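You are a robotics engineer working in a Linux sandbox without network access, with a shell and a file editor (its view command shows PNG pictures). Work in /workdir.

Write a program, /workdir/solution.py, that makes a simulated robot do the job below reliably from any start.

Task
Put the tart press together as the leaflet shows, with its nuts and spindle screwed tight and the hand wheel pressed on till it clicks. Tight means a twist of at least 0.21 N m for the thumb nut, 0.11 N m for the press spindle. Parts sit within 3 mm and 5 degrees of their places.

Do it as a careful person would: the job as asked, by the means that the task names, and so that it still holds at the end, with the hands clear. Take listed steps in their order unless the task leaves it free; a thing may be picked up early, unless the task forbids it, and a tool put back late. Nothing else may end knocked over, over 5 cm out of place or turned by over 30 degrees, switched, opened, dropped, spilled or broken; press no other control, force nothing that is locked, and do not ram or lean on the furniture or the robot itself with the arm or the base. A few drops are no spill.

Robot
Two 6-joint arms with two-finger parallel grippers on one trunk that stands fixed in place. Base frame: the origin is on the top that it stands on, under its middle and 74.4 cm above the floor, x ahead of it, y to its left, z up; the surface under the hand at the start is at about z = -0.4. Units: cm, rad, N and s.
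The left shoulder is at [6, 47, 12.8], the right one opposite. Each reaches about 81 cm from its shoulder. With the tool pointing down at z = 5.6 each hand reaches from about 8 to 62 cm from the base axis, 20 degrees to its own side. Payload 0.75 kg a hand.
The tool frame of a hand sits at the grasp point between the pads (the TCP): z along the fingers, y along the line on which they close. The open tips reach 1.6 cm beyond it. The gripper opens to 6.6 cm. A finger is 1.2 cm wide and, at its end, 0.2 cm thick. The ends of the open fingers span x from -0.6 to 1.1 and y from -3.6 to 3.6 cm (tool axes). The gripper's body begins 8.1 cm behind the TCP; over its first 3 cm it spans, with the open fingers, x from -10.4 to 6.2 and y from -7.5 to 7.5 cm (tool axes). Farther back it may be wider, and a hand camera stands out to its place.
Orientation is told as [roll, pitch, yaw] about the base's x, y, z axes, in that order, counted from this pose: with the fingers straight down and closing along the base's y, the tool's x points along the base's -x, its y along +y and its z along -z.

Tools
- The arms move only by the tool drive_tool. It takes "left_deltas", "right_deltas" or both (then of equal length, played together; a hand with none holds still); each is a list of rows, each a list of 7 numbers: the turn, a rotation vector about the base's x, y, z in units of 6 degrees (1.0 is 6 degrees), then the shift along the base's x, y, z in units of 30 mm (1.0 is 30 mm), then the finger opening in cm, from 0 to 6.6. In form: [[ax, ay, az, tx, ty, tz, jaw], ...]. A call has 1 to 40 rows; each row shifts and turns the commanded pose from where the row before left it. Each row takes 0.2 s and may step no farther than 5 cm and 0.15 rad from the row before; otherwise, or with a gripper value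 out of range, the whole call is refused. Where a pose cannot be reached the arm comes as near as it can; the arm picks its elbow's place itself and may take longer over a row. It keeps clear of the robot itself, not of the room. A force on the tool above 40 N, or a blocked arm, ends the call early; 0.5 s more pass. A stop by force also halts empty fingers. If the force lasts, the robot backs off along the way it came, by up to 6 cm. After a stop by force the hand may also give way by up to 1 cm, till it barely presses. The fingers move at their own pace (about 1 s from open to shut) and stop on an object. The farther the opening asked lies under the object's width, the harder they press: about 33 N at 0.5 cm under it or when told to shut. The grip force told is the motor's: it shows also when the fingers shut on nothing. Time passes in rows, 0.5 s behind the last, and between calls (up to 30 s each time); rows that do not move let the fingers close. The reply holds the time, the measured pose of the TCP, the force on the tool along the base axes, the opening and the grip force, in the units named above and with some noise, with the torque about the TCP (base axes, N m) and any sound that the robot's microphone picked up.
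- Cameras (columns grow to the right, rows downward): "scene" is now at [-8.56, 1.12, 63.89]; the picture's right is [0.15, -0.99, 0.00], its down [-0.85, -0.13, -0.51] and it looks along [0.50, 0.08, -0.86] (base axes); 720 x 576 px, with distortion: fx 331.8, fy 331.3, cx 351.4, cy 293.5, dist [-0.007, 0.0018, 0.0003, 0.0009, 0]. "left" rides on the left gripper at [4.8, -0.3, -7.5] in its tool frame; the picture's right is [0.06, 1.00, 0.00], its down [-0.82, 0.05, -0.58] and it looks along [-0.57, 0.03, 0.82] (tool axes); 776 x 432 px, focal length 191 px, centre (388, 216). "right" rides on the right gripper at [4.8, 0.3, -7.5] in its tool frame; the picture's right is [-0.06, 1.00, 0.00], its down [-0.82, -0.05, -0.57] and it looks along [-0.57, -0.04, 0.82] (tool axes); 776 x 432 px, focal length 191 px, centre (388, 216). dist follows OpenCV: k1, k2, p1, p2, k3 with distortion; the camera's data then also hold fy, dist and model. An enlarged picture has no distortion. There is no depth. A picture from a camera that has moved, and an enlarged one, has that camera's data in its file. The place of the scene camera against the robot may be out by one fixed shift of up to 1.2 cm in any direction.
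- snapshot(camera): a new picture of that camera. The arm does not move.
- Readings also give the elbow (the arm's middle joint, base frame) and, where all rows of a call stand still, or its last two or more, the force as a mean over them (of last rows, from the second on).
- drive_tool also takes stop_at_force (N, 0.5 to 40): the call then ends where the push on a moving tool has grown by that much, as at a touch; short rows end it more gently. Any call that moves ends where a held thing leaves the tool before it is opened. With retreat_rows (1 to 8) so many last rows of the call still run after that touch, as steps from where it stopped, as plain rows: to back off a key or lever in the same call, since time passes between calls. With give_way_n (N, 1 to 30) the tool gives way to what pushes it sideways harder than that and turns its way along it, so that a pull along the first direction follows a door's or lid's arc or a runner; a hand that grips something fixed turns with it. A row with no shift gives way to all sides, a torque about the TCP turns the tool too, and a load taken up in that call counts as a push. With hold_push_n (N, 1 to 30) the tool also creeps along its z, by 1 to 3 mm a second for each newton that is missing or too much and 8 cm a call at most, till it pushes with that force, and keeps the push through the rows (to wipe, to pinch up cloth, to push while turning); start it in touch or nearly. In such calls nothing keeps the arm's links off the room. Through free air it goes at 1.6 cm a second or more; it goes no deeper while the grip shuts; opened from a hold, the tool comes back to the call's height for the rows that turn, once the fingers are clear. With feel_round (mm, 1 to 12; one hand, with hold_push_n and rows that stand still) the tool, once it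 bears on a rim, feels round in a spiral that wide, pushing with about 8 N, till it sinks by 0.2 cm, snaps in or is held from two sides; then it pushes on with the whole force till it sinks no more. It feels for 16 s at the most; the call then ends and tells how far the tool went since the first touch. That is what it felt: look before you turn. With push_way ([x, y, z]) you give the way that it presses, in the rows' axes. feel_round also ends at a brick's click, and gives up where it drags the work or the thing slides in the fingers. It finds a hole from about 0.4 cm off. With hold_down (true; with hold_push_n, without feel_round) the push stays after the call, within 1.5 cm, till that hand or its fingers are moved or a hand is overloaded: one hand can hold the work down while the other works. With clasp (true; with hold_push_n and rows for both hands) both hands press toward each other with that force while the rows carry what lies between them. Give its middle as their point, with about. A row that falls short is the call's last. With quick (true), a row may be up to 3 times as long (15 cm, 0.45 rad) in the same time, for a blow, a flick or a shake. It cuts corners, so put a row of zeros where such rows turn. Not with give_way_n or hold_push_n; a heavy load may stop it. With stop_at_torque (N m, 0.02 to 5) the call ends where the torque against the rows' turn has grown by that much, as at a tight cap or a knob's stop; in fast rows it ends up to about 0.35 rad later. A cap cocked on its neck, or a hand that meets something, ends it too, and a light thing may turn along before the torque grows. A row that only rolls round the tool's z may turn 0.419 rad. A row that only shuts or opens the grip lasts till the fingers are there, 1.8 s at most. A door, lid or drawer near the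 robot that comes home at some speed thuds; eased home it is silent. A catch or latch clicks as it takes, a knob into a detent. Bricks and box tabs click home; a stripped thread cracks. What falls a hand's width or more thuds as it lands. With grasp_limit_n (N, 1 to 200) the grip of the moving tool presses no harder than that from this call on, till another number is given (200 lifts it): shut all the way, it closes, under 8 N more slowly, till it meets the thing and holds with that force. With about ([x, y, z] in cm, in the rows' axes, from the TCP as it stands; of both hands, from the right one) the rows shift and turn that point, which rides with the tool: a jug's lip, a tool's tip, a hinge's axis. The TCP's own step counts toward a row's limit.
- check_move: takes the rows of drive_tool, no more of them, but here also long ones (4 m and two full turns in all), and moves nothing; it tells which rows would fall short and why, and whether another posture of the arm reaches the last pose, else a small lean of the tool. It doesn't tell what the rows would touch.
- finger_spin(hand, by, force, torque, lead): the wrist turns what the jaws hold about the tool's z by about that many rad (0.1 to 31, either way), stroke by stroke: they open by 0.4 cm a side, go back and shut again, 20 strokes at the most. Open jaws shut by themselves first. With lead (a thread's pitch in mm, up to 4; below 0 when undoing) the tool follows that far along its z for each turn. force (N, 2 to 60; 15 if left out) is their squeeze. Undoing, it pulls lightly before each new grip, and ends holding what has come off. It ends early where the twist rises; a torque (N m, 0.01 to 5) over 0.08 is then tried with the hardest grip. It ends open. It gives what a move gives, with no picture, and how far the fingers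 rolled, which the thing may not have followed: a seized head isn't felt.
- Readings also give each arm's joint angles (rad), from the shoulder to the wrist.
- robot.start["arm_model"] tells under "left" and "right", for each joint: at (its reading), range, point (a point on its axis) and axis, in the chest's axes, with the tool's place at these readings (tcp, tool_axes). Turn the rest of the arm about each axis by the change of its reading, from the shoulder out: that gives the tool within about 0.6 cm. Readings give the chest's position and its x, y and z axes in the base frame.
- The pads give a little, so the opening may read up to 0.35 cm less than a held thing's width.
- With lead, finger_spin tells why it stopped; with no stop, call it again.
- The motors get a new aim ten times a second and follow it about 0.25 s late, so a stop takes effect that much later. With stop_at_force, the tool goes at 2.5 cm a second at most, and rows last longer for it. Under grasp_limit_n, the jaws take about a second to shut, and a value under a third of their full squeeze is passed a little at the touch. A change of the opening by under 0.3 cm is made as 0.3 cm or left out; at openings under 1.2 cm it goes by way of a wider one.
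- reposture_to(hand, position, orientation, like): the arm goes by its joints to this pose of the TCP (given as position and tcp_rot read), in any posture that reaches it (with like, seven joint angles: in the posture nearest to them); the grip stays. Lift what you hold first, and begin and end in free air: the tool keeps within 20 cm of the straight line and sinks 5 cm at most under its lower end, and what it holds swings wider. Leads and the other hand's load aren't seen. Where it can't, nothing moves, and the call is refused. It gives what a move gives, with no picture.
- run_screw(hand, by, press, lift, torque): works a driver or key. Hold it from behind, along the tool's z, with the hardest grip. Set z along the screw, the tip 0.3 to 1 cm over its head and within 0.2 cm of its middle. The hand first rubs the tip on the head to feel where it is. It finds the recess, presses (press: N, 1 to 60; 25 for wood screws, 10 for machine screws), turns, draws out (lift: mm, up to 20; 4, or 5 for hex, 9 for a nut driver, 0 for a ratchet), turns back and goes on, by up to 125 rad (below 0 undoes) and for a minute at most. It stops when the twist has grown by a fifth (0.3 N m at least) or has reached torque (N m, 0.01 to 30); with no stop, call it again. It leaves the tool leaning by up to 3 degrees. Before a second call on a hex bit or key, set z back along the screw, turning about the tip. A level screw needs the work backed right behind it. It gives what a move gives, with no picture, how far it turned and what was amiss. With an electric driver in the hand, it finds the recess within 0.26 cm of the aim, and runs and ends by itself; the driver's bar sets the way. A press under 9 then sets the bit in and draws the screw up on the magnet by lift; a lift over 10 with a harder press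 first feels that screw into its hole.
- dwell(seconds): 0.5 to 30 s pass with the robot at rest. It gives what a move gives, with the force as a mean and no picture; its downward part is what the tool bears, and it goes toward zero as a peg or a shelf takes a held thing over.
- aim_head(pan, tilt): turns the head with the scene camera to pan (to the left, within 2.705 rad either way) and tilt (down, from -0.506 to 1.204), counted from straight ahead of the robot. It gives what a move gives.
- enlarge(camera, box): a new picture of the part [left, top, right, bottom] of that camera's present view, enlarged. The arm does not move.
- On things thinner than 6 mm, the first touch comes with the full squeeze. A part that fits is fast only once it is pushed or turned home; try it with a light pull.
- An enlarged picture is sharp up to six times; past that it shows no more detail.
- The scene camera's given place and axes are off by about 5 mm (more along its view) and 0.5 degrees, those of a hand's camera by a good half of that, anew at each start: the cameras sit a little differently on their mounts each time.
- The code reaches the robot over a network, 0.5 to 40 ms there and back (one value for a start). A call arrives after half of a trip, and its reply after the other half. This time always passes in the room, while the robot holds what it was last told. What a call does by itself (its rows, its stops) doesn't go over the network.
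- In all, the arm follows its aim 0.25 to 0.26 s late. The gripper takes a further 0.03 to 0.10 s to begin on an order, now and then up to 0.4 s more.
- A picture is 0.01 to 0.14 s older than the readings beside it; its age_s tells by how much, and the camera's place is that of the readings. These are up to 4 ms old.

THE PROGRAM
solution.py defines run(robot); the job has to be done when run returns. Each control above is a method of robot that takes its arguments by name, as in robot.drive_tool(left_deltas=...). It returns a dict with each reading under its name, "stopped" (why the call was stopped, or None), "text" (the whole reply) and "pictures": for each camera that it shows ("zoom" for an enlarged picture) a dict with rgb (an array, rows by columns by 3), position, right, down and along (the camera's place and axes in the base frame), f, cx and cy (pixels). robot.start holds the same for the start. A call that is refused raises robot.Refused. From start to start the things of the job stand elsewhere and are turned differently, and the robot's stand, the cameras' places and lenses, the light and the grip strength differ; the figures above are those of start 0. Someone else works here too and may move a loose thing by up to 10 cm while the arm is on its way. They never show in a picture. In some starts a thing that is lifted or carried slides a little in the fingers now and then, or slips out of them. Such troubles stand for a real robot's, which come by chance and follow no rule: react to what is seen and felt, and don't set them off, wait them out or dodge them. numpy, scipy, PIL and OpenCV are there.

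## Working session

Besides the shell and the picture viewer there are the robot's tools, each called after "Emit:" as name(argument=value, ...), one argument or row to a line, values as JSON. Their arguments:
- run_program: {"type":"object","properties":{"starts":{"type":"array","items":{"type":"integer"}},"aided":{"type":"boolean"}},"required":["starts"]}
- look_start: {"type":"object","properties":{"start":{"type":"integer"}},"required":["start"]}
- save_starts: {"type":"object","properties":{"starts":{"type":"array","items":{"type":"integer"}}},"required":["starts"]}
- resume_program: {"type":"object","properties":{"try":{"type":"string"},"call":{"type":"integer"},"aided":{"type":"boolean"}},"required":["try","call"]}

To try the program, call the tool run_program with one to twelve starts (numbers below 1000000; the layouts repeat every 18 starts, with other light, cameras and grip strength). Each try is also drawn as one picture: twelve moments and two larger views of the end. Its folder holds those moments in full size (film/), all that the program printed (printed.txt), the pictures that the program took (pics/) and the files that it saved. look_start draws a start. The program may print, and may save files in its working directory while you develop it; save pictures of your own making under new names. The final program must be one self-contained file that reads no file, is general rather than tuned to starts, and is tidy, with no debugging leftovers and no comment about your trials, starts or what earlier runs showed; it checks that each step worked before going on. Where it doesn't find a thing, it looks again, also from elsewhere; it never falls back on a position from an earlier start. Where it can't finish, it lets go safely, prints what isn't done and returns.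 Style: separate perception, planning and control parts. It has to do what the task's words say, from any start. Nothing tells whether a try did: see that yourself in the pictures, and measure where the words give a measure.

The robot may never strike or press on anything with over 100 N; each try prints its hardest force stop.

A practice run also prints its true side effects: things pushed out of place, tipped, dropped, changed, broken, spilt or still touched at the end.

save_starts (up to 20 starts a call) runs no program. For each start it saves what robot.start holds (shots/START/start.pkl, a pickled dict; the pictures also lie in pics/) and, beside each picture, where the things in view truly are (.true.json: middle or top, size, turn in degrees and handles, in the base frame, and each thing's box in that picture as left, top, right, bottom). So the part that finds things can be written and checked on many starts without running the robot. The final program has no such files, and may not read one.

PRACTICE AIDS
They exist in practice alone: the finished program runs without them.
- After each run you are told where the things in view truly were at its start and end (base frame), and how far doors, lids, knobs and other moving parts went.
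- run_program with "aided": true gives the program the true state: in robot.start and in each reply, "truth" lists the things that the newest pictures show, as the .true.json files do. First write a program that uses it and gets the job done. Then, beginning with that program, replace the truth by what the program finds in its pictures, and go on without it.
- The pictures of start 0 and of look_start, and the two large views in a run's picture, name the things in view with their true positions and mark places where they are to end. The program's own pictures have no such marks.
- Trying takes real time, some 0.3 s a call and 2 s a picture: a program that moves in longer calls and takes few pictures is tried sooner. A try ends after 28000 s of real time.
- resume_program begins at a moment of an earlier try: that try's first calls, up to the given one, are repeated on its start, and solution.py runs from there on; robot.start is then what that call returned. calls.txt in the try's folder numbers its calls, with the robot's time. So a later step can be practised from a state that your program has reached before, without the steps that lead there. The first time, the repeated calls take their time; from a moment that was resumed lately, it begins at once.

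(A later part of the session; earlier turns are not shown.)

```bash
cd /workdir && cat src/k_task.py
```

```text
# ======================================================================
# The job
# ======================================================================

# A step of the leaflet: the part, its places along the base, and the kind of thing that guides it.  Then the heights
# of its foot: when it is home, where it meets its guide, from where it comes straight down, and how far above home
# it ends for the time being, because the hand can go no lower or its thread begins.  Then the force that sends it
# home, and the twist that makes it tight.
Step = collections.namedtuple("Step", "kind places guide foot entry clear gap push twist", defaults=(0.0, TOUCH, 0.0))
STEPS = (Step("peg", SEATS, "base", 2.2, 2.8, 2.8, push=24),
         Step("die", SEATS, "peg", 2.8, 4.0, 5.4, push=18),
         Step("tin", SEATS, "die", 4.02, 4.6, 5.4, gap=0.45),
         Step("spring", PILLARS, "base", 2.18, SHOULDER_TOP, STUD_TOP, gap=1.0),
         Step("plate", (0,), "base", 9.2, SHOULDER_TOP, STUD_TOP),
         Step("bush", PILLARS, "base", 9.2, SHOULDER_TOP, STUD_TOP, push=24),
         Step("punch", SEATS, "plate", 6.88, 8.9, 10.4),
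         Step("bar", (0,), "punch", 11.4, 12.4, 12.4),
         Step("bridge", (0,), "base", SHOULDER_TOP, STUD_TOP, STUD_TOP),
         Step("nut", PILLARS, "base", 15.65, STUD_TOP, STUD_TOP, gap=0.75, twist=0.21),
         Step("spindle", (0,), "bridge", 12.68, 16.45, 16.45, gap=1.09, twist=0.11),
         Step("wheel", (0,), "spindle", 18.5, 19.7, 19.7, push=FIRM_PUSH))
PUSH_FITS = ("peg", "bush", "wheel")
# The tops on which a dropped part may come to lie: their heights, and half their lengths and widths.
LEDGES = {"base": (2.45, (12.5, 5.5)), "plate": (10.4, (11.6, 2.8)), "bridge": (15.65, (11.6, 1.8))}
# The spindle lies on its side, and is stood in the block so that it can be gripped along its axis.
STAND_UP = Step("spindle", (0,), "block", 0.45, 2.9, 2.9)


class Fitter(Worker):
    """Takes parts and puts them in their places."""

    # ---- taking

    def sees(self, hand, thing, *spreads):
        """Looks closely at a thing, allowing for a narrow spread and then for a wide one, which needs a better match."""
        for spread, clearly in zip(spreads, (0.7, 0.77)):
            before = thing.local
            self.world.loosen(thing, np.multiply(spread, (1, 1, 1, 1, 1, thing.local[2, 2] < 0.9 or not thing.shape.round)))
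            middle = carried(self.world.pose(thing), thing.shape.middle)
            if self.look(hand, [thing], 1.6 if thing.shape.bound < 4 else 1.15, middle).get(thing, 0) > clearly:
                return True
            thing.local = before
        return False

    def lose(self, thing, reason):
        self.world.refuted.append((thing.kind, self.world.pose(thing)[:3, 3]))
        self.world.forget(thing)
        self.in_doubt = True
        raise Setback(f"the {thing.kind} {reason}")

    def hover(self, thing, choice, rise=PICK_RISE):
        """Brings the open fingers over a thing and looks at it."""
        hand, thing.grip = self.hands[choice.hand], choice.grip
        hand.jaw = openings(thing.grip)[1]
        self.travel(hand, self.room(hand).above(choice.tool, rise))
        if not self.sees(hand, thing, (0.15, 0.15, 0, 0, 0, 0.02), (0.5, 0.5, 0.1, 0.02, 0.02, 0.1)):
            self.lose(thing, "isn't where it was")
        return hand

    def inspect(self, thing):
        """Looks at a thing on the press from as near as a hand comes."""
        frame = self.world.pose(thing)
        for height in (2, 6, 10):
            choice = Planner(self.world, thing).reaching(upright(frame[:3, 3] + height * UP, yaw_of(frame)))
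            if choice.cost < np.inf:
                return self.hover(thing, choice)
        return self.lose(thing, "is out of reach")

    def reach_for(self, thing, choice, rise=PICK_RISE):
        """Brings the open fingers down round a thing."""
        before = self.world.pose(thing)
        hand = self.hover(thing, choice, rise)
        if self.in_doubt:
            raise Setback(f"something near the {thing.kind} has moved")
        tool = self.world.pose(thing) @ inverse(before) @ choice.tool
        if thing.holder and thing.shape.round:
            tool = pose(tool[:3, 3], choice.tool[:3, :3])
        above = self.room(hand).above(tool, rise)
        if np.abs(hand.miss(above, UP)[:2]).max() > 0.7:
            self.glide(hand, above)
        if self.descend(hand, tool, UP, 0.0) > 0.3:
            raise Setback(f"the {thing.kind} isn't free to be gripped")
        return hand

    def squeeze(self, hand, thing, force):
        hand.set_jaw(0.0, force)
        if not -0.6 < hand.opening - thing.grip.width < 0.25:
            raise Setback(f"the {thing.kind} was missed by the fingers")

    def grip(self, thing, choice):
        hand, world = self.reach_for(thing, choice), self.world
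        hand.relax(0.5)
        self.squeeze(hand, thing, thing.grip.force)
        held = inverse(hand.tool) @ world.pose(thing)
        held[1, 3] -= carried(held, UP * thing.grip.height)[1]
        thing.handled, thing.suspect = True, thing.holder is world.base
        world.put(thing, hand.name, hand.tool @ held, (0.06, 0.04, 0.05) + (thing.grip.tilt,) * 3)
        return hand

    def take(self, thing, choice):
        hand = self.grip(thing, choice)
        self.glide(hand, self.room(hand).above(hand.tool, PICK_RISE))
        self.check_hold(hand)

    def check_hold(self, hand):
        """Finds how the held thing sits in the fingers."""
        thing = hand.load
        firm = (0.06, 0.02, 0.08, *np.multiply(thing.grip.tilt, (0.5, 1.5, 0.5)))
        if not (self.sees(hand, thing, firm, (0.4, 0.03, 0.4, 0.03, 0.25, 0.03)) or thing.suspect):
            thing.suspect = True
            raise Setback(f"the {thing.kind} can't be made out in the fingers")

    # ---- putting down

    def tool_for(self, hand, frame):
        """The pose of the tool that puts what it holds at a pose, with the least turn."""
        thing = hand.load
        now = self.world.pose(thing)
        if thing.shape.round:
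            frame = pose(frame[:3, 3], turn_between(now[:3, 2], frame[:3, 2]) @ now[:3, :3])
        elif frame[:3, 0] @ now[:3, 0] < 0:
            frame = frame @ upright((0, 0, 0), np.pi)
        return frame @ inverse(thing.local)

    def bring_over(self, hand, goal):
        """Carries the held thing to where it can come straight down on a goal."""
        thing = hand.load
        for _ in range(3):
            held, choice = thing.local, Planner(self.world, thing).hovering(goal)
            if choice.cost == np.inf:
                raise Setback(f"the {thing.kind} can't be put down as it is held")
            self.travel(hand, choice.tool)
            self.check_hold(hand)
            if np.abs(carried(held, thing.shape.skin) - carried(thing.local, thing.shape.skin)).max() < 0.4:
                return

    def insert(self, hand, step, x):
        """Lines the held thing up just above the height at which it meets its guide, and lowers it."""
        thing, entry = hand.load, step.entry - step.foot
        lowest = step.gap if step.gap and not step.twist else step.gap - 0.6
        for attempt in range(3):
            self.descend(hand, self.tool_for(hand, self.goal(step, x).pose), thing.local[:3, 3], entry + 0.9)
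            self.check_hold(hand)
            tool, foot = self.tool_for(hand, self.goal(step, x).pose), thing.local[:3, 3]
            if np.abs(hand.miss(tool, foot) * (4, 4, 0, 40, 40, 50)).max() > 1:
                self.glide(hand, raised(tool, entry + 1.6))
                self.glide(hand, raised(tool, entry + 1.0))
            if step.kind == "tin":
                lowest = max(step.clear + 0.2 - tip_height(tool, hand.opening), 0.1)
            self.descend(hand, tool, foot, max(entry, lowest))
            height = self.descend(hand, tool, foot, lowest, 0.0, TOUCH + 5 * attempt)
            if step.push > TOUCH and height < entry - 0.1:
                height = self.descend(hand, tool, foot, lowest, 0.0, step.push)
            self.world.loosen(self.holder(step), (0.08, 0.08, 0, 0, 0, 0.008))
            if height - max(step.gap, lowest) < np.clip(step.clear - step.foot - step.gap - 0.25, 0.15, 0.6):
                return
            self.world.loosen(thing, (0, 0, 0, 0.01, 0.015, 0))
            self.glide(hand, raised(hand.tool, entry + 1.6 - height), free=False)
        thing.suspect = True
        raise Setback(f"the {thing.kind} doesn't go home")

    def withdraw(self, hand, thing):
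        """Takes the hand off a thing, and looks where that rests."""
        hand.relax()
        hand.set_jaw(openings(thing.grip)[1])
        self.glide(hand, raised(hand.tool, PICK_RISE))
        near = (0.08, 0.08, 0.2, 0.025, 0.025, 0.02) if thing.holder else (0.2, 0.2, 0.01, 0.003, 0.003, 0.04)
        if not self.sees(hand, thing, near, np.multiply(near, (5, 5, 4, 10, 10, 4))):
            self.lose(thing, "isn't where it was put")

    def rise(self, hand, step):
        """Lifts the hand and what it holds straight off the press."""
        lowest = self.world.pose(hand.load)[:3, 3] if hand.load else carried(hand.tool, UP)
        if within(np.abs(carried(inverse(self.world.pose(self.world.base)), lowest)), (0, 0), (13, 5)):
            self.lift(hand, max(step.clear + 2 - lowest[2], 0))

    def release(self, hand, holder, frame):
        thing = hand.load
        thing.suspect = False
        self.world.put(thing, holder, self.tool_for(hand, frame) @ thing.local, np.zeros(6))
        self.withdraw(hand, thing)

    def press(self, thing, step, x):
        """Presses a push fit home with the fingertips."""
        grip, home = GRIPS[thing.kind], self.goal(step, x).pose
        top = raised(home, thing.shape.height - grip.height + grip.depth + TIP_PADDING)
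        choice = Planner(self.world, thing).reaching(top)
        if choice.cost == np.inf:
            raise Setback(f"no hand can press the {thing.kind}")
        hand = self.hands[choice.hand]
        hand.jaw = 1.0 if thing.kind == "peg" else 2.2
        self.travel(hand, raised(choice.tool, PICK_RISE - 0.7))
        self.look(hand)
        tool = self.goal(step, x).pose @ inverse(home) @ choice.tool
        self.descend(hand, tool, UP, thing.local[2, 3] - step.foot + 0.3)
        self.descend(hand, tool, UP, -0.7, 0.0, FIRM_PUSH)
        felt = tip_height(hand.tool, hand.opening) - thing.shape.height - step.foot
        self.world.put(thing, self.world.base, raised(self.goal(step, x).pose, max(felt, 0)), np.zeros(6))
        self.glide(hand, raised(hand.tool, 1.0), free=False)
        self.withdraw(hand, thing)
        if felt < -0.5:
            raise Setback(f"the fingertips went past the {thing.kind}")

    def put_down(self, hand, stop):
        self.bring_over(hand, stop)
        if self.in_doubt:
            raise Setback("something on the table has moved")
        tool, foot = self.tool_for(hand, stop.pose), hand.load.local[:3, 3]
        self.descend(hand, tool, foot, 0.6)
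        self.descend(hand, tool, foot, -0.8 if hand.load.grip.force > TOUCH else -0.1, 0.0)
        self.release(hand, None, stop.pose)

    # ---- screwing

    def steady(self, hand, thing, step, rise=0.0):
        """Brings the open fingertips to a height over their hold on a part, which is deeper till the part is seated."""
        for gain in [0.9] + [0.5] * 7:
            lean = angle_between(-hand.tool[:3, 2], UP)
            height = thing.grip.height + 0.15 + lean - np.clip(thing.local[2, 3] - step.foot, 0, lean + 0.05) + rise
            pad = carried(hand.tool, UP * (FINGER_SECTIONS[0, 0] - thing.grip.depth))
            miss = self.world.pose(thing)[:3, 3] + UP * height - pad
            if np.abs(miss).max() < 0.16 + 0.25 * rise:
                return
            hand.bend(np.clip(gain * miss, -0.7, 0.7))

    def regrip(self, hand, thing, step, roll, force):
        """Lets go of a part on its thread, turns the last joint to an angle, and grips the part again."""
        hand.set_jaw(openings(thing.grip)[1])
        hand.settle()
        self.steady(hand, thing, step, 0.45)
        hand.roll(roll)
        self.world.loosen(self.world.base, (0.03, 0.03, 0, 0, 0, 0.003))
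        if not self.sees(hand, thing, (0, 0, 0.15, 0, 0, 0), (0.05, 0.05, 0.4, 0.03, 0.03, 0)):
            self.lose(thing, "has left its thread")
        self.steady(hand, thing, step)
        self.squeeze(hand, thing, force)

    def tighten(self, hand, thing, step):
        """Turns a seated part on with a firm grip.  Tells whether it bore its twist on top of the wrist's friction."""
        self.regrip(hand, thing, step, -0.5, HARDEST)
        felt = [0.0, 0.0]
        while hand.aim[5] < 0.7 and np.mean(felt[-2:]) < 1.5 * step.twist + 0.1:
            hand.roll(hand.aim[5] + (0.07 if len(felt) > 4 and np.mean(felt[-2:]) < 0.09 else 0.03))
            felt.append(hand.twist)
        return np.convolve(felt[-6:], (0.5, 0.5)).max() > step.twist + 0.12

    def stroke(self, hand, thing, step):
        """Turns a part on with a grip so light that it slips once the part is seated.  Tells whether it is."""
        first, last = self.room(hand, [thing]).rolls(hand.angles, openings(thing.grip)[1])
        near = thing.local[2, 3] < step.foot + 0.38
        self.regrip(hand, thing, step, first, 12 if near else 8)
        gripped = hand.tool
        if thing.local[2, 3] > step.foot + step.gap - 0.2:
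            hand.bend(-0.15 * UP)
        for angle in np.linspace(first, last, 7 if near else 2)[1:]:
            hand.roll(angle)
            if hand.twist > 0.13 or np.linalg.norm(hand.miss(gripped, UP)[:3] / (0.27, 0.27, 0.5)) > 1:
                return near
        return thing.local[2, 3] < step.foot + 0.03

    def screw(self, thing, step):
        """Runs a part down its thread and tightens it."""
        hand = self.reach_for(thing, Planner(self.world, thing).spinning(self.world.pose(thing)), SPIN_RISE)
        for count in range(1, 31):
            if (self.stroke(hand, thing, step) or count % 12 == 0) and self.tighten(hand, thing, step):
                hand.set_jaw(openings(thing.grip)[1])
                self.glide(hand, raised(hand.tool, SPIN_RISE))
                return
        raise Setback(f"the {thing.kind} turns without end")

    # ---- the leaflet's steps

    def holder(self, step):
        return self.world.block if step is STAND_UP else self.world.base

    def goal(self, step, x):
        """Where a part belongs, given where its guides truly are."""
        offsets = [thing.local[:2, 3] - (thing.place, 0) for thing in self.world.of_kind(step.guide)
                   if thing.place is not None and abs(thing.place - x) < 4]
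        place = np.r_[np.mean(offsets or [(0, 0)], 0) + (x, 0), step.foot]
        return Goal(self.world.pose(self.holder(step)) @ pose(place), step.clear - step.foot + 2.0, step.gap,
                    1.25 if step is STAND_UP else 0.45)

    def fit(self, hand, step, x):
        self.bring_over(hand, self.goal(step, x))
        self.insert(hand, step, x)
        self.release(hand, self.holder(step), raised(self.goal(step, x).pose, step.gap * bool(step.twist)))
        self.rise(hand, step)

    def is_seated(self, thing, step, x):
        turn = 0.0 if thing.shape.round else wrapped(yaw_of(thing.local), np.pi)
        return (thing.holder is self.world.base and np.abs(thing.local[:3, 3] - (x, 0, step.foot)).max() < 0.3
                and max(angle_between(thing.local[:3, 2], UP), abs(turn)) < np.radians(5))

    def finish(self, thing, step, x):
        """Screws or presses home a part that is on its guide, and checks that it sits in its place."""
        def unclicked():
            return step.kind == "wheel" and not any(hand.clicks for hand in self.hands.values())

        if step.twist:
            self.screw(thing, step)
        elif step.kind in ("peg", "bush") or unclicked():
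            self.press(thing, step, x)
        if self.is_seated(thing, step, x) and not unclicked():
            thing.place = x

    def take_stock(self, step, x):
        """Looks again for all things; for a part that a hand has lost also at its place, in the block and on the press."""
        world = self.world
        unfitted = [thing for thing in world.of_kind(step.kind) if thing.place is None]
        lost = [thing for thing in unfitted if not thing.known] * any(thing.handled for thing in unfitted)
        self.survey()
        self.in_doubt = False
        for thing, guide in itertools.product(lost, [step] + [STAND_UP] * (step.kind == "spindle")):
            heights = np.linspace(guide.foot, guide.entry, 1 + int(guide.entry - guide.foot))
            leans = (0, 0.3, 0.6) if thing.shape.round and len(heights) < 5 else (0,)
            rests = [pose(UP * (height + lean), rotation((lean, 0, 0))) for height in heights for lean in leans]
            self.rummage(thing, self.holder(guide), x, (2, 2), rests, guided=True)
        self.search(toppled=True)
        for thing, (kind, (height, span)) in itertools.product(lost, LEDGES.items()):
            if kind == "base" or world.of_kind(kind)[0].place is not None:
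                self.rummage(thing, world.base, 0, span, [raised(rest, height) for rest in thing.shape.rests])

    def part_for(self, step, x):
        """The part that is in hand, or else the free one nearest to a place."""
        if self.in_doubt:
            self.take_stock(step, x)
        world, place = self.world, self.goal(step, x).pose[:3, 3]
        things = [thing for thing in world.of_kind(step.kind) if thing.known and thing.place is None]
        if not things or not world.base.known:
            self.in_doubt = True
            raise Setback(f"no {step.kind if world.base.known else 'base'} is to be seen")
        return min(things, key=lambda thing: (thing.holder not in HANDS, flat_distance(world.pose(thing)[:3, 3], place)))

    def move(self, thing, step, x):
        """Takes a part to its place, or to a stop on the way there."""
        if step.kind == "spindle" and abs(thing.local[2, 2]) < 0.87:
            step = STAND_UP
        planner, goal = Planner(self.world, thing), self.goal(step, x)
        if thing.holder not in HANDS:
            choice = planner.first_grasp(self.world.pose(thing), goal)
            if choice.cost == np.inf:
                self.lose(thing, "offers no grasp")
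            self.take(thing, choice)
        hand = self.hands[thing.holder]
        self.rise(hand, step)
        stop = planner.next_stop(goal)
        if stop is goal:
            self.fit(hand, step, x)
        else:
            thing.stopovers += 1
            self.put_down(hand, stop)

    def advance(self, step, x):
        """Does the next thing that brings a part toward a place."""
        def on_guide():
            return (thing.holder is self.world.base and flat_distance(thing.local[:3, 3], (x, 0)) < 0.3
                    and thing.local[2, 3] < step.entry + 0.1 and thing.local[2, 2] > 0.985)

        thing = self.part_for(step, x)
        if thing.holder is self.world.base and not (on_guide() and self.world.doubt(thing, thing.holder).max() < 0.25):
            self.inspect(thing)
        if not on_guide() or not (step.twist or step.kind in PUSH_FITS or self.is_seated(thing, step, x)):
            self.move(thing, step, x)
        if on_guide():
            self.finish(thing, step, x)
        if thing.holder is self.world.base and thing.place is None:
            raise Setback(f"the {thing.kind} doesn't sit in its place")

    def recover(self, step):
        """Frees the hands after a setback."""
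        for hand in self.hands.values():
            if hand.load:
                hand.call("dwell", seconds=1.5)
                if hand.opening < 0.5 * hand.load.grip.width:
                    self.world.forget(hand.load)
                    self.in_doubt = True
            if not hand.load and hand.jaw == 0:
                hand.relax()
                hand.set_jaw(min(hand.opening + 1.3, 6.6))
            if hand.tool[2, 3] < STUD_TOP + 5:
                self.lift(hand, 2.0)
            self.rise(hand, step)

    def is_done(self, step, x):
        return any(thing.place == x for thing in self.world.of_kind(step.kind))

    def accomplish(self, step, x):
        self.world.mishaps.clear()
        self.world.refuted.clear()
        for hand in self.hands.values():
            hand.clicks = 0
        for _ in range(14):
            if self.is_done(step, x):
                return
            try:
                self.advance(step, x)
            except (Setback, self.robot.Refused) as setback:
                print(f"Setback: {setback}.")
                self.world.mishaps.append(self.last_goal)
                with contextlib.suppress(Setback, self.robot.Refused):
                    self.recover(step)

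    def assemble(self):
        for step in STEPS:
            for x in step.places:
                self.accomplish(step, x)
                if not self.is_done(step, x):
                    return

    def stand_back(self):
        """Puts down whatever is still held and takes the hands clear."""
        for hand in sorted(self.hands.values(), key=lambda hand: not hand.load) * 2:
            with contextlib.suppress(Setback, self.robot.Refused):
                if hand.load:
                    self.put_down(hand, Planner(self.world, hand.load).any_stop())
                self.park(hand)


def run(robot):
    fitter = Fitter(robot)
    fitter.get_ready()
    fitter.assemble()
    fitter.stand_back()
    undone = [step.kind for step in STEPS for x in step.places if not fitter.is_done(step, x)]
    print("Not fitted: " + ", ".join(undone) + "." if undone else "The press is put together.")
```

```bash
cd /workdir && cat src/a_head.py src/j_work.py src/i_control.py; cat dev/x_drop2.py; cat sb.sh
```

```text
"""Puts the tart press together as its leaflet shows.

Lengths are in cm, angles in rad.  A pose is a 4 x 4 matrix.
"""
import collections
import contextlib
import functools
import itertools

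import cv2
import numpy as np
from scipy.linalg import block_diag
from scipy.ndimage import map_coordinates
from scipy.spatial import cKDTree
from scipy.spatial.transform import Rotation

cv2.setNumThreads(1)

HANDS = ("left", "right")
UP = np.array([0.0, 0.0, 1.0])
FINGERS_DOWN = np.diag([-1.0, 1.0, -1.0])


class Setback(Exception):
    """A step has not worked."""


# ======================================================================
# Geometry
# ======================================================================

def unit(v):
    return v / np.maximum(np.linalg.norm(v, axis=-1, keepdims=True), 1e-12)


def rotation(vector):
    return cv2.Rodrigues(np.array(vector, float))[0]


def rotation_vector(matrix):
    return Rotation.from_matrix(matrix).as_rotvec()


def turn_between(a, b):
    """The shortest rotation that takes direction a to direction b."""
    axis = np.cross(a, b)
    return rotation(unit(axis) * np.arctan2(np.linalg.norm(axis), np.dot(a, b)))


def angle_between(a, b):
    return float(np.arctan2(np.linalg.norm(np.cross(a, b)), np.dot(a, b)))


def wrapped(angle, period=2 * np.pi):
    return (angle + period / 2) % period - period / 2


def pose(position=(0, 0, 0), axes=None):
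    result = np.eye(4)
    result[:3, 3] = position
    if axes is not None:
        result[:3, :3] = axes
    return result


def upright(position, yaw=0.0):
    return pose(position, rotation(UP * yaw))


def yaw_of(frame):
    return float(np.arctan2(frame[1, 0], frame[0, 0]))


def inverse(frame):
    return pose(-frame[:3, :3].T @ frame[:3, 3], frame[:3, :3].T)


def carried(frame, points):
    return np.asarray(points, float) @ frame[:3, :3].T + frame[:3, 3]


def shifted(frame, shift):
    return pose(frame[:3, 3] + shift, frame[:3, :3])


def raised(frame, height):
    return shifted(frame, UP * height)


def nudged(frame, twist):
    """The frame, shifted by twist[:3] and turned by twist[3:] in its own axes."""
    return frame @ pose(twist[:3], rotation(twist[3:]))


def twist_between(a, b):
    """The twist that nudges frame a into frame b."""
    step = inverse(a) @ b
    return np.r_[step[:3, 3], rotation_vector(step[:3, :3])]


def adjoint(frame):
    """Takes a twist from the frame's axes to those of its parent."""
    result = np.zeros((6, 6))
    result[:3, :3] = result[3:, 3:] = frame[:3, :3]
    result[:3, 3:] = np.cross(frame[:3, 3], frame[:3, :3].T).T
    return result


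def flat_distance(a, b):
    return float(np.hypot(a[0] - b[0], a[1] - b[1]))


# ======================================================================
# Looking and moving about
# ======================================================================

# Readings of the upward force that tell a touch from the joints' friction, and that send a push fit home.
TOUCH, FIRM_PUSH = 11.0, 33.0


class Worker:
    """Moves the hands about the table and keeps the world's estimate up to date."""

    HEAD = {"pan": 0.3, "tilt": 1.02}
    REST_BEARINGS = {"left": -2.45, "right": 2.45}
    STAGES = (("leaflet",), ("base",), ("peg", "die", "spring", "plate", "bush", "punch", "bar", "bridge", "nut", "wheel"),
              ("tin", "block"), ("spindle",))

    def __init__(self, robot):
        self.robot, self.world = robot, World(robot.start)
        self.hands = {name: Hand(robot, self.world, name) for name in HANDS}
        self.in_doubt, self.last_goal, self.overview = False, np.zeros(6), None

    # ---- moving

    def room(self, hand, ignored=()):
        return Room(self.world, hand.name, ignored)

    def rest_angles(self, hand):
        room = self.room(hand)
        return room.solve(room.posture(self.REST_BEARINGS[hand.name], 30, 23))

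    def park(self, hand):
        if np.abs(hand.angles - self.rest_angles(hand)).max() > 0.3:
            self.go(hand, self.rest_angles(hand))

    def go(self, hand, angles):
        self.last_goal = angles
        router = Router(self.room(hand), hand.angles, angles, max(hand.opening, hand.jaw), hand.load)
        hand.follow(router.route(), 0.75 if hand.load else 1.0)

    def travel(self, hand, tool):
        room, opening = self.room(hand), hand.jaw or hand.opening
        angles = room.solve(tool, -0.04)
        if angles is None or min(room.hand_gap(tool, opening, opening), room.arm_gap(angles, opening)) < -0.3:
            raise Setback(f"the {hand.name} arm has no room")
        for other in self.hands.values():
            if other is not hand:
                self.park(other)
        self.go(hand, angles)

    def glide(self, hand, tool, free=True):
        corners = self.room(hand).line(hand.tool, tool)
        if corners and np.abs(tool - hand.tool).max() > 1e-6:
            hand.follow(corners, 0.3, free)

    def lift(self, hand, height):
        """Takes a hand straight up by a height, or as far as it has room."""
        def gap(rise):
            return room.hand_gap(raised(hand.tool, rise), hand.opening, hand.opening)

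        room, rises = self.room(hand), np.linspace(0, height, 2 + int(height))
        free = itertools.takewhile(lambda rise: gap(rise) > min(gap(0), 0) - 0.3, rises)
        self.glide(hand, raised(hand.tool, max(free)))

    def descend(self, hand, tool, point, height, steer=0.7, firmest=TOUCH):
        """Brings a point of the tool down to a height over where a pose puts it, or till it is borne by a force.
        On the way it steers by a share of its error.  Tells the height reached."""
        miss, lag, clicks, stopped = hand.miss(tool, point), 0.0, hand.clicks, None
        for i in range(80):
            left, borne = -miss[2] - height, hand.push > TOUCH
            if (left < 0.08 or stopped or lag > 3.0 + 4.0 * borne or hand.clicks > clicks
                    or hand.push > (firmest if lag else max(firmest, 20))):
                break
            if left > (1.6 if i or not steer else 1.0) and not borne:
                stride = max(left - 1.1, 0.6) if steer else min(left - 1.1, 1.3)
                self.glide(hand, raised(tool, -miss[2] - stride), steer > 0)
            elif lag and borne and hand.force[0] > 0:
                stride, stopped = 0.15, hand.bear_down(3.0)
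            else:
                stride = 0.16 if hand.push > 25 else 0.28 if lag else min(left, 0.28)
                stopped = hand.nudge((*steer * miss[:2], -stride), steer * miss[5] * (abs(miss[5]) > 0.006))
            before, miss = miss, hand.miss(tool, point)
            sunk = miss[2] - before[2]
            lag = lag + stride - sunk if sunk < 0.6 * stride else 0.0
        return -miss[2]

    # ---- looking

    def picture(self, hand, zoom=1.0, at=None):
        if zoom == 1:
            return Picture(hand.name, self.robot.snapshot(camera=hand.name)["pictures"][hand.name])
        whole = Picture(hand.name, self.robot.start["pictures"][hand.name])
        size = whole.size / zoom
        corner = np.clip(whole.pixels(carried(inverse(self.world.camera(whole)), at)) - size / 2, 0, whole.size - size)
        box = [int(n) for n in np.r_[corner, corner + size]]
        return Picture(hand.name, self.robot.enlarge(camera=hand.name, box=box)["pictures"]["zoom"])

    def scene_picture(self):
        whole, tiles = Picture("scene", self.robot.start["pictures"]["scene"]), []
        size = np.minimum(np.array([0.78, 0.66]) * whole.focal, whole.size * (0.343, 0.4))
        for place in itertools.product((-1.48, -0.5, 0.48), (-0.99, -0.01)):
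            corner = np.clip(whole.size / 2 + size * place, 0, whole.size - size)
            box = [int(n) for n in np.r_[corner, corner + size]]
            tiles.append(self.robot.enlarge(camera="scene", box=box)["pictures"]["zoom"])
        return self.world.cover_robot(Picture("scene", joined(tiles)))

    def look(self, hand, focus=(), zoom=1.0, at=None):
        """Fits the things on the table, then the press, then each thing in focus.  Tells how well each was seen."""
        world = self.world
        picture = world.cover_robot(self.picture(hand, zoom, at))
        others = [thing for thing in world.known() if thing not in focus and thing.holder not in HANDS]
        press = [thing for thing in others if world.base in (thing, thing.holder)]
        seen = world.fit(picture, [thing for thing in others if thing not in press])
        seen.update(world.fit_press(picture, press))
        for thing in focus:
            seen.update(world.fit(picture, [thing]))
        self.note_absences(picture, {thing: seen[thing] for thing in others if thing in seen})
        return seen

    def note_absences(self, picture, seen):
        """Forgets the loose things that a picture ought to show plainly, but doesn't."""
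        for thing, met in seen.items():
            if met < World.SEEN and thing.holder is None and thing.kind != "leaflet":
                share = self.world.shown_edges(picture, thing.shape, self.world.pose(thing), thing)[1]
                distance = np.linalg.norm((self.world.pose(thing) - self.world.camera(picture))[:3, 3])
                if share > 0.6 and thing.shape.bound * picture.focal / distance > 10:
                    self.world.forget(thing)
                    self.in_doubt = True

    def detect(self, view, toppled=False):
        """Looks in a view for the things whose places aren't known."""
        def rests_of(kind):
            return SHAPES[kind].rests if toppled else SHAPES[kind].rests[:1]

        for kinds in self.STAGES:
            missing = [thing for thing in self.world.things if thing.kind in kinds and not thing.known]
            found = view.find(missing, rests_of) if missing else {}
            for thing, find in found.items():
                thing.score, lying = find.score, 0.05 * (find.pose[2, 2] < 0.9)
                frame = find.pose if lying else upright(find.pose[:3, 3], yaw_of(find.pose))
                self.world.put(thing, None, frame, (10, 10, lying, lying, lying, 0.3 * (lying or not thing.shape.round)))
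            self.world.fit(view.picture, list(found), search=False, most=len(found))

    def survey(self):
        """Looks over the whole table from the head."""
        for hand in self.hands.values():
            with contextlib.suppress(Setback):
                if not hand.load:
                    self.park(hand)
        self.overview = None
        picture = self.scene_picture()
        loose = [thing for thing in self.world.known() if thing.holder is None]
        self.note_absences(picture, self.world.fit(picture, loose, most=len(loose)))
        self.overview = View(self.world, picture)
        for _ in range(2):
            self.detect(self.overview, toppled=bool(loose))
        self.world.chart(*self.overview.terrain())

    def calibrate(self, hand):
        """Learns the arm's errors from a few different views of the table."""
        places = [self.world.pose(thing)[:3, 3] for thing in self.world.known()]
        way = np.median(places, 0) - hand.arm.shoulder
        for i, (bearing, *posture) in enumerate(((0, 30, 26, 0, 0), (0.25, 42, 24, 0.9, 0.1), (-0.25, 42, 24, -0.9, 0.3),
                                                 (0, 28, 22, 0, -0.25), (0.1, 47, 23, 0.3, 0.15))):
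            with contextlib.suppress(Setback):
                self.travel(hand, self.room(hand).posture(np.arctan2(way[1], way[0]) + bearing, *posture))
                picture = self.picture(hand)
                if i == 0:
                    self.world.fit_fingers(picture)
                self.world.fit(self.world.cover_robot(picture), self.world.known(), most=14)

    def search(self, toppled=False):
        """Looks for missing things from the hands, where the head cannot see."""
        for name, bearing, reach in (("left", 1.0, 18), ("left", 0.2, 45), ("left", 1.6, 20), ("left", 0.2, 20),
                                     ("left", -0.6, 45), ("left", -1.2, 25), ("right", 0.2, 20), ("right", 0.8, 45),
                                     ("right", 1.4, 25)):
            if all(thing.known for thing in self.world.things):
                return
            hand = self.hands[name]
            with contextlib.suppress(Setback):
                self.travel(hand, self.room(hand).posture(bearing, reach, 22))
                self.look(hand)
                self.detect(View(self.world, self.world.cover_robot(self.picture(hand))), toppled)
                self.world.chart(*self.overview.terrain())

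    def rummage(self, thing, holder, x, span, rests, guided=False):
        """Looks in the head's last picture for a thing that rests on another, within a span of a place along that,
        unless it has been found plainly elsewhere.  Nothing but its guide may pass through it."""
        def allows(find):
            middle = carried(inverse(frame) @ find.pose, thing.shape.middle)
            return find.score > thing.score and within(np.abs(middle), (0, 0), span) and (guided or not find.is_pierced(solid))

        if thing.score > 0.72:
            return
        frame, reach = self.world.pose(holder) @ pose((x, 0, 0)), np.hypot(*span)
        solid = Room(self.world, "left", [thing]).points
        among = [other for other in self.world.known() if other is thing or other.kind == "leaflet"
                 or holder in (other, other.holder) and other.kind != thing.kind]
        for find in self.overview.find([thing], lambda kind: rests, frame[:2, 3] - reach, frame[:2, 3] + reach, among,
                                       allows).values():
            thing.score = find.score
            self.world.put(thing, holder, find.pose, (0.4, 0.4, 0.5, 0.12, 0.12, 0.1))

    def unfold(self):
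        """Swings the arms out of the head's view."""
        for hand in self.hands.values():
            room = self.room(hand)
            for _ in range(3):
                with contextlib.suppress(Setback):
                    if abs(hand.angles[0] - self.REST_BEARINGS[hand.name]) > 0.2:
                        hand.follow([room.solve(room.posture(hand.angles[0], 28, 29)), self.rest_angles(hand)])

    def get_ready(self):
        self.unfold()
        self.robot.aim_head(**self.HEAD)
        self.survey()
        for hand in reversed(self.hands.values()):
            self.calibrate(hand)
        self.search()


# ======================================================================
# Control
# ======================================================================

class Hand:
    """Drives one arm.  Its joints sag and stick, so each is aimed past its goal by as much as it will lag."""

    # The lags of the joints while their angles fall and while they rise, and what gravity's lever adds to them.
    LAGS = np.array([(-2.0, -2.1, -11.5, -1.4, -6.0, -2.0), (2.0, 7.7, 2.5, 1.4, 2.0, 2.0)]) * 1e-3
    SAGS = np.array([(0, -34.5, 0, -11, -4, 0), (0, -10.6, 0, -11, -4, 0)]) * 1e-3
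    SHOULDER_STIFFNESS = 20000.0

    def __init__(self, robot, world, name):
        self.robot, self.world, self.name, self.arm = robot, world, name, world.arms[name]
        self.aim, self.jaw = self.angles + self.lags(self.angles).mean(0), min(self.opening, 6.6)
        self.reply, self.moves, self.clicks = robot.start, 0, 0

    @property
    def angles(self):
        return self.world.angles[self.name]

    @property
    def opening(self):
        return self.world.openings[self.name]

    @property
    def tool(self):
        return self.world.pose(self.name)

    @property
    def load(self):
        return next((thing for thing in self.world.known() if thing.holder == self.name), None)

    @property
    def force(self):
        """The force on the tool: outward, sideways and upward."""
        return self.reply[self.name + "_ft_force"] @ about_z(self.angles[0])

    @property
    def push(self):
        """The upward force on the tool, less the share of the false radial force that a stretched arm shows."""
        outward, _, upward = self.force
        return upward - 0.2 * max(outward - 10, 0)

    @property
    def twist(self):
        """The torque with which the hand turns a thing clockwise about the vertical."""
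        return self.reply[self.name + "_wrist_torque"][2]

    def lags(self, angles):
        return self.LAGS + self.SAGS * self.arm.levers(angles)

    def call(self, control, **arguments):
        self.reply = getattr(self.robot, control)(**arguments)
        self.clicks += any(word in str(self.reply.get("heard")) for word in ("click", "snap"))
        for hand in HANDS:
            self.world.arm_moved(hand, self.world.arms[hand].read(self.reply), self.reply[hand + "_grip_width"])
        return self.reply

    def play(self, aims, most_turn=0.148, **options):
        """Plays a row for each set of angles.  Tells why the arm was stopped, if it was."""
        rows, tools = [], [self.arm.forward(aim) for aim in [self.aim, *aims]]
        for a, b in zip(tools, tools[1:]):
            turn, shift = rotation_vector(b[:3, :3] @ a[:3, :3].T), (b - a)[:3, 3]
            parts = 1 + int(max(np.linalg.norm(turn) / most_turn, np.linalg.norm(shift) / 4.95))
            rows += [[*map(float, np.r_[turn / np.radians(6), shift / 3] / parts), float(self.jaw)]] * parts
        self.aim = np.array(aims[-1])
        for first in range(0, len(rows), 40):
            stopped = self.call("drive_tool", **{self.name + "_deltas": rows[first:first + 40]}, **options)["stopped"]
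            if stopped:
                self.aim, self.moves = self.angles + np.clip(0, *self.lags(self.angles)), 0
                return stopped
        return None

    def send(self, aims, **options):
        stopped = self.play(aims, **options)
        if stopped:
            raise Setback(f"the {self.name} arm was {stopped}")

    def follow(self, corners, pace=1.0, free=True):
        """Goes through sets of angles.  In free air, where the joints end up shows where their aim truly is."""
        start = self.angles
        low, high = self.lags(start)
        aims, rising, last = [], np.clip((self.aim - start - low) / (high - low), 0, 1), start
        for angles in self._timed(np.array([start, *corners]), pace):
            moving = np.abs(angles - last) > 3e-4
            rising, last = np.where(moving, angles > last, rising), np.where(moving, angles, last)
            low, high = self.lags(angles)
            aims.append(angles + low + rising * (high - low))
        self.send(aims + aims[-1:])
        if free:
            off = np.linalg.norm(twist_between(*map(self.arm.forward, (self.angles, corners[-1]))) * (1, 1, 1, 20, 20, 20))
            lag = self.aim - self.angles
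            due = np.where(np.abs(self.angles - start) > 1e-3, low + rising * (high - low), np.clip(lag, low, high))
            self.moves = 1 + self.moves * (off < 1.5)
            self.aim += (due - lag) / min(self.moves, 4)
            if off > 3.0:
                raise Setback(f"the {self.name} arm ended {off:.0f} cm off")

    def _timed(self, corners, pace):
        """The angles at which each row ends, for a smooth start and stop."""
        dense = np.vstack([corners[:1]] + [np.linspace(a, b, 2 + int(np.abs(b - a).max() / 0.05))[1:]
                                          for a, b in zip(corners, corners[1:])])
        tools = [self.arm.forward(angles) for angles in dense]
        twists = np.array([twist_between(a, b) for a, b in zip(tools, tools[1:])])
        lengths = np.max([np.linalg.norm(twists[:, :3], axis=1) / 4.2, np.linalg.norm(twists[:, 3:], axis=1) / 0.135,
                          np.abs(np.diff(dense, axis=0)).max(1) / 0.16], 0) / pace
        stretched = np.abs(np.diff(dense[:, 1:3], axis=0)).max(1) / (0.16 * np.clip(dense[1:, 2] - self.arm.kink, 0.3, 2) ** 2)
        clock = np.r_[0, np.cumsum(np.maximum(lengths, stretched) + 1e-9)]
        count = int(np.ceil(clock[-1] + min(clock[-1], 1.6)))
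        speeds = np.minimum(1, np.minimum(0.5 + 0.5 * np.arange(count), 0.25 + 0.4 * np.arange(count)[::-1]))
        times = np.cumsum(speeds) / speeds.sum() * clock[-1]
        return np.array([np.interp(times, clock, column) for column in dense.T]).T

    def miss(self, goal, point):
        """How far a point of the tool is from where a goal puts it, and the turn that is left."""
        tool = self.tool
        return np.r_[carried(goal, point) - carried(tool, point), rotation_vector(goal[:3, :3] @ tool[:3, :3].T)]

    def nudge(self, shift, turn=0.0):
        """Shifts the aim a little and turns it about the vertical.  Tells why the arm was stopped, if it was."""
        aim = self.arm.forward(self.aim)
        angles = self.arm.solve(pose(aim[:3, 3] + shift, about_z(turn) @ aim[:3, :3]))
        if angles is None:
            raise Setback(f"the {self.name} arm reaches no farther")
        return self.play([angles] * 2)

    def bend(self, shift):
        """Shifts the aim a little by waist, elbow and wrist.  The shoulder, which sticks most, is left where it is."""
        ways = np.transpose([(1, 0, 0, 0, 0, 0), (0, 0, 1, 0, -1, 0), (0, 0, 0, 0, 1, 0)])
        self.send([self.aim + ways @ np.linalg.solve(self.arm.jacobian(self.angles)[:3] @ ways, shift)] * 2)

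    def bear_down(self, force):
        """Presses harder by about some force, with the shoulder alone.  Tells why the arm was stopped, if it was."""
        lever = flat_distance(self.tool[:3, 3], self.arm.shoulder)
        return self.play([self.aim + (0, force * lever / self.SHOULDER_STIFFNESS, 0, 0, 0, 0)] * 2)

    def roll(self, angle):
        """Turns the last joint to an angle."""
        end = np.r_[self.aim[:5], angle]
        self.send(np.linspace(self.aim, end, 2 + int(abs(angle - self.aim[5]) / 0.39))[1:], most_turn=0.41)

    def settle(self):
        """Lets the joints rest where they are, without strain.  Unlike rows, this sets their aim outright."""
        easy = self.angles + self.lags(self.angles).mean(0)
        tool = self.arm.forward(easy)
        self.call("reposture_to", hand=self.name, position=tool[:3, 3].tolist(),
                  orientation=Rotation.from_matrix(tool[:3, :3] @ FINGERS_DOWN.T).as_euler("xyz").tolist(),
                  like=list(self.reply[self.name + "_joint angles"]))
        self.aim = easy

    def relax(self, share=1.0):
        """Takes the strain off the joints, if one is aimed farther off than a share of what it sticks by."""
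        low, high = self.lags(self.angles)
        easy = self.angles + (low + high) / 2
        if (np.abs(self.aim - easy) > share * (high - low) / 2 + 0.003)[:5].any():
            self.send([easy])

    def set_jaw(self, opening, force=HARDEST):
        self.jaw = opening
        self.send([self.aim] * 2, grasp_limit_n=force)


# practice only: lets go of some parts on the way to their goal, to exercise the recovery
def go(s, hand, angles):
    if 'dice' not in DBG: DBG['dice'] = np.random.default_rng(int(abs(s.robot.start['left_position'][0]) * 1000))
    d = DBG['dice']; s.last_goal = angles
    corners = Router(s.room(hand), hand.angles, angles, max(hand.opening, hand.jaw), hand.load).route()
    if hand.load and d.random() < 0.1:
        way = hand._timed(np.array([hand.angles, *corners]), 0.75)
        hand.follow(list(way[:max(1, int(len(way) * d.uniform(0.3, 0.95)))]), 0.75)
        log('DROPTEST', hand.load.kind, told(inverse(s.world.pose(s.world.base)) @ s.world.pose(hand.load)))
        hand.set_jaw(min(hand.opening + 0.8, 6.6)); s.lift(hand, 2.5); hand.set_jaw(0.0)
        raise Setback('dropped on purpose')
    hand.follow(corners, 0.75 if hand.load else 1.0)
Worker.go = go
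#!/bin/bash
# sb.sh RUN : setbacks of all starts of a run, repeated ones counted
for d in /workdir/runs/$1_start*; do echo "== ${d##*/} $(tail -1 $d/printed.txt | cut -c1-40) $(tail -1 $d/log.txt)"
grep -E 'SETBACK [^d]|RUMMAGED|DROPTEST|Traceback|Error' $d/log.txt | sed 's/SETBACK //; s/ in row [0-9]* ([a-z]* hand)//; s/ (the readings.*//; s/; the commanded.*//; s/the force on the tool passed its limit//' | cut -c1-110 | awk '{k=$0; sub(/^[0-9|]* /,"",k); if(!(k in n)){o[++m]=k; f[k]=$1} n[k]++} END{for(i=1;i<=m;i++) print "  " f[o[i]], o[i], (n[o[i]]>1?"x" n[o[i]]:"")}'; done
```

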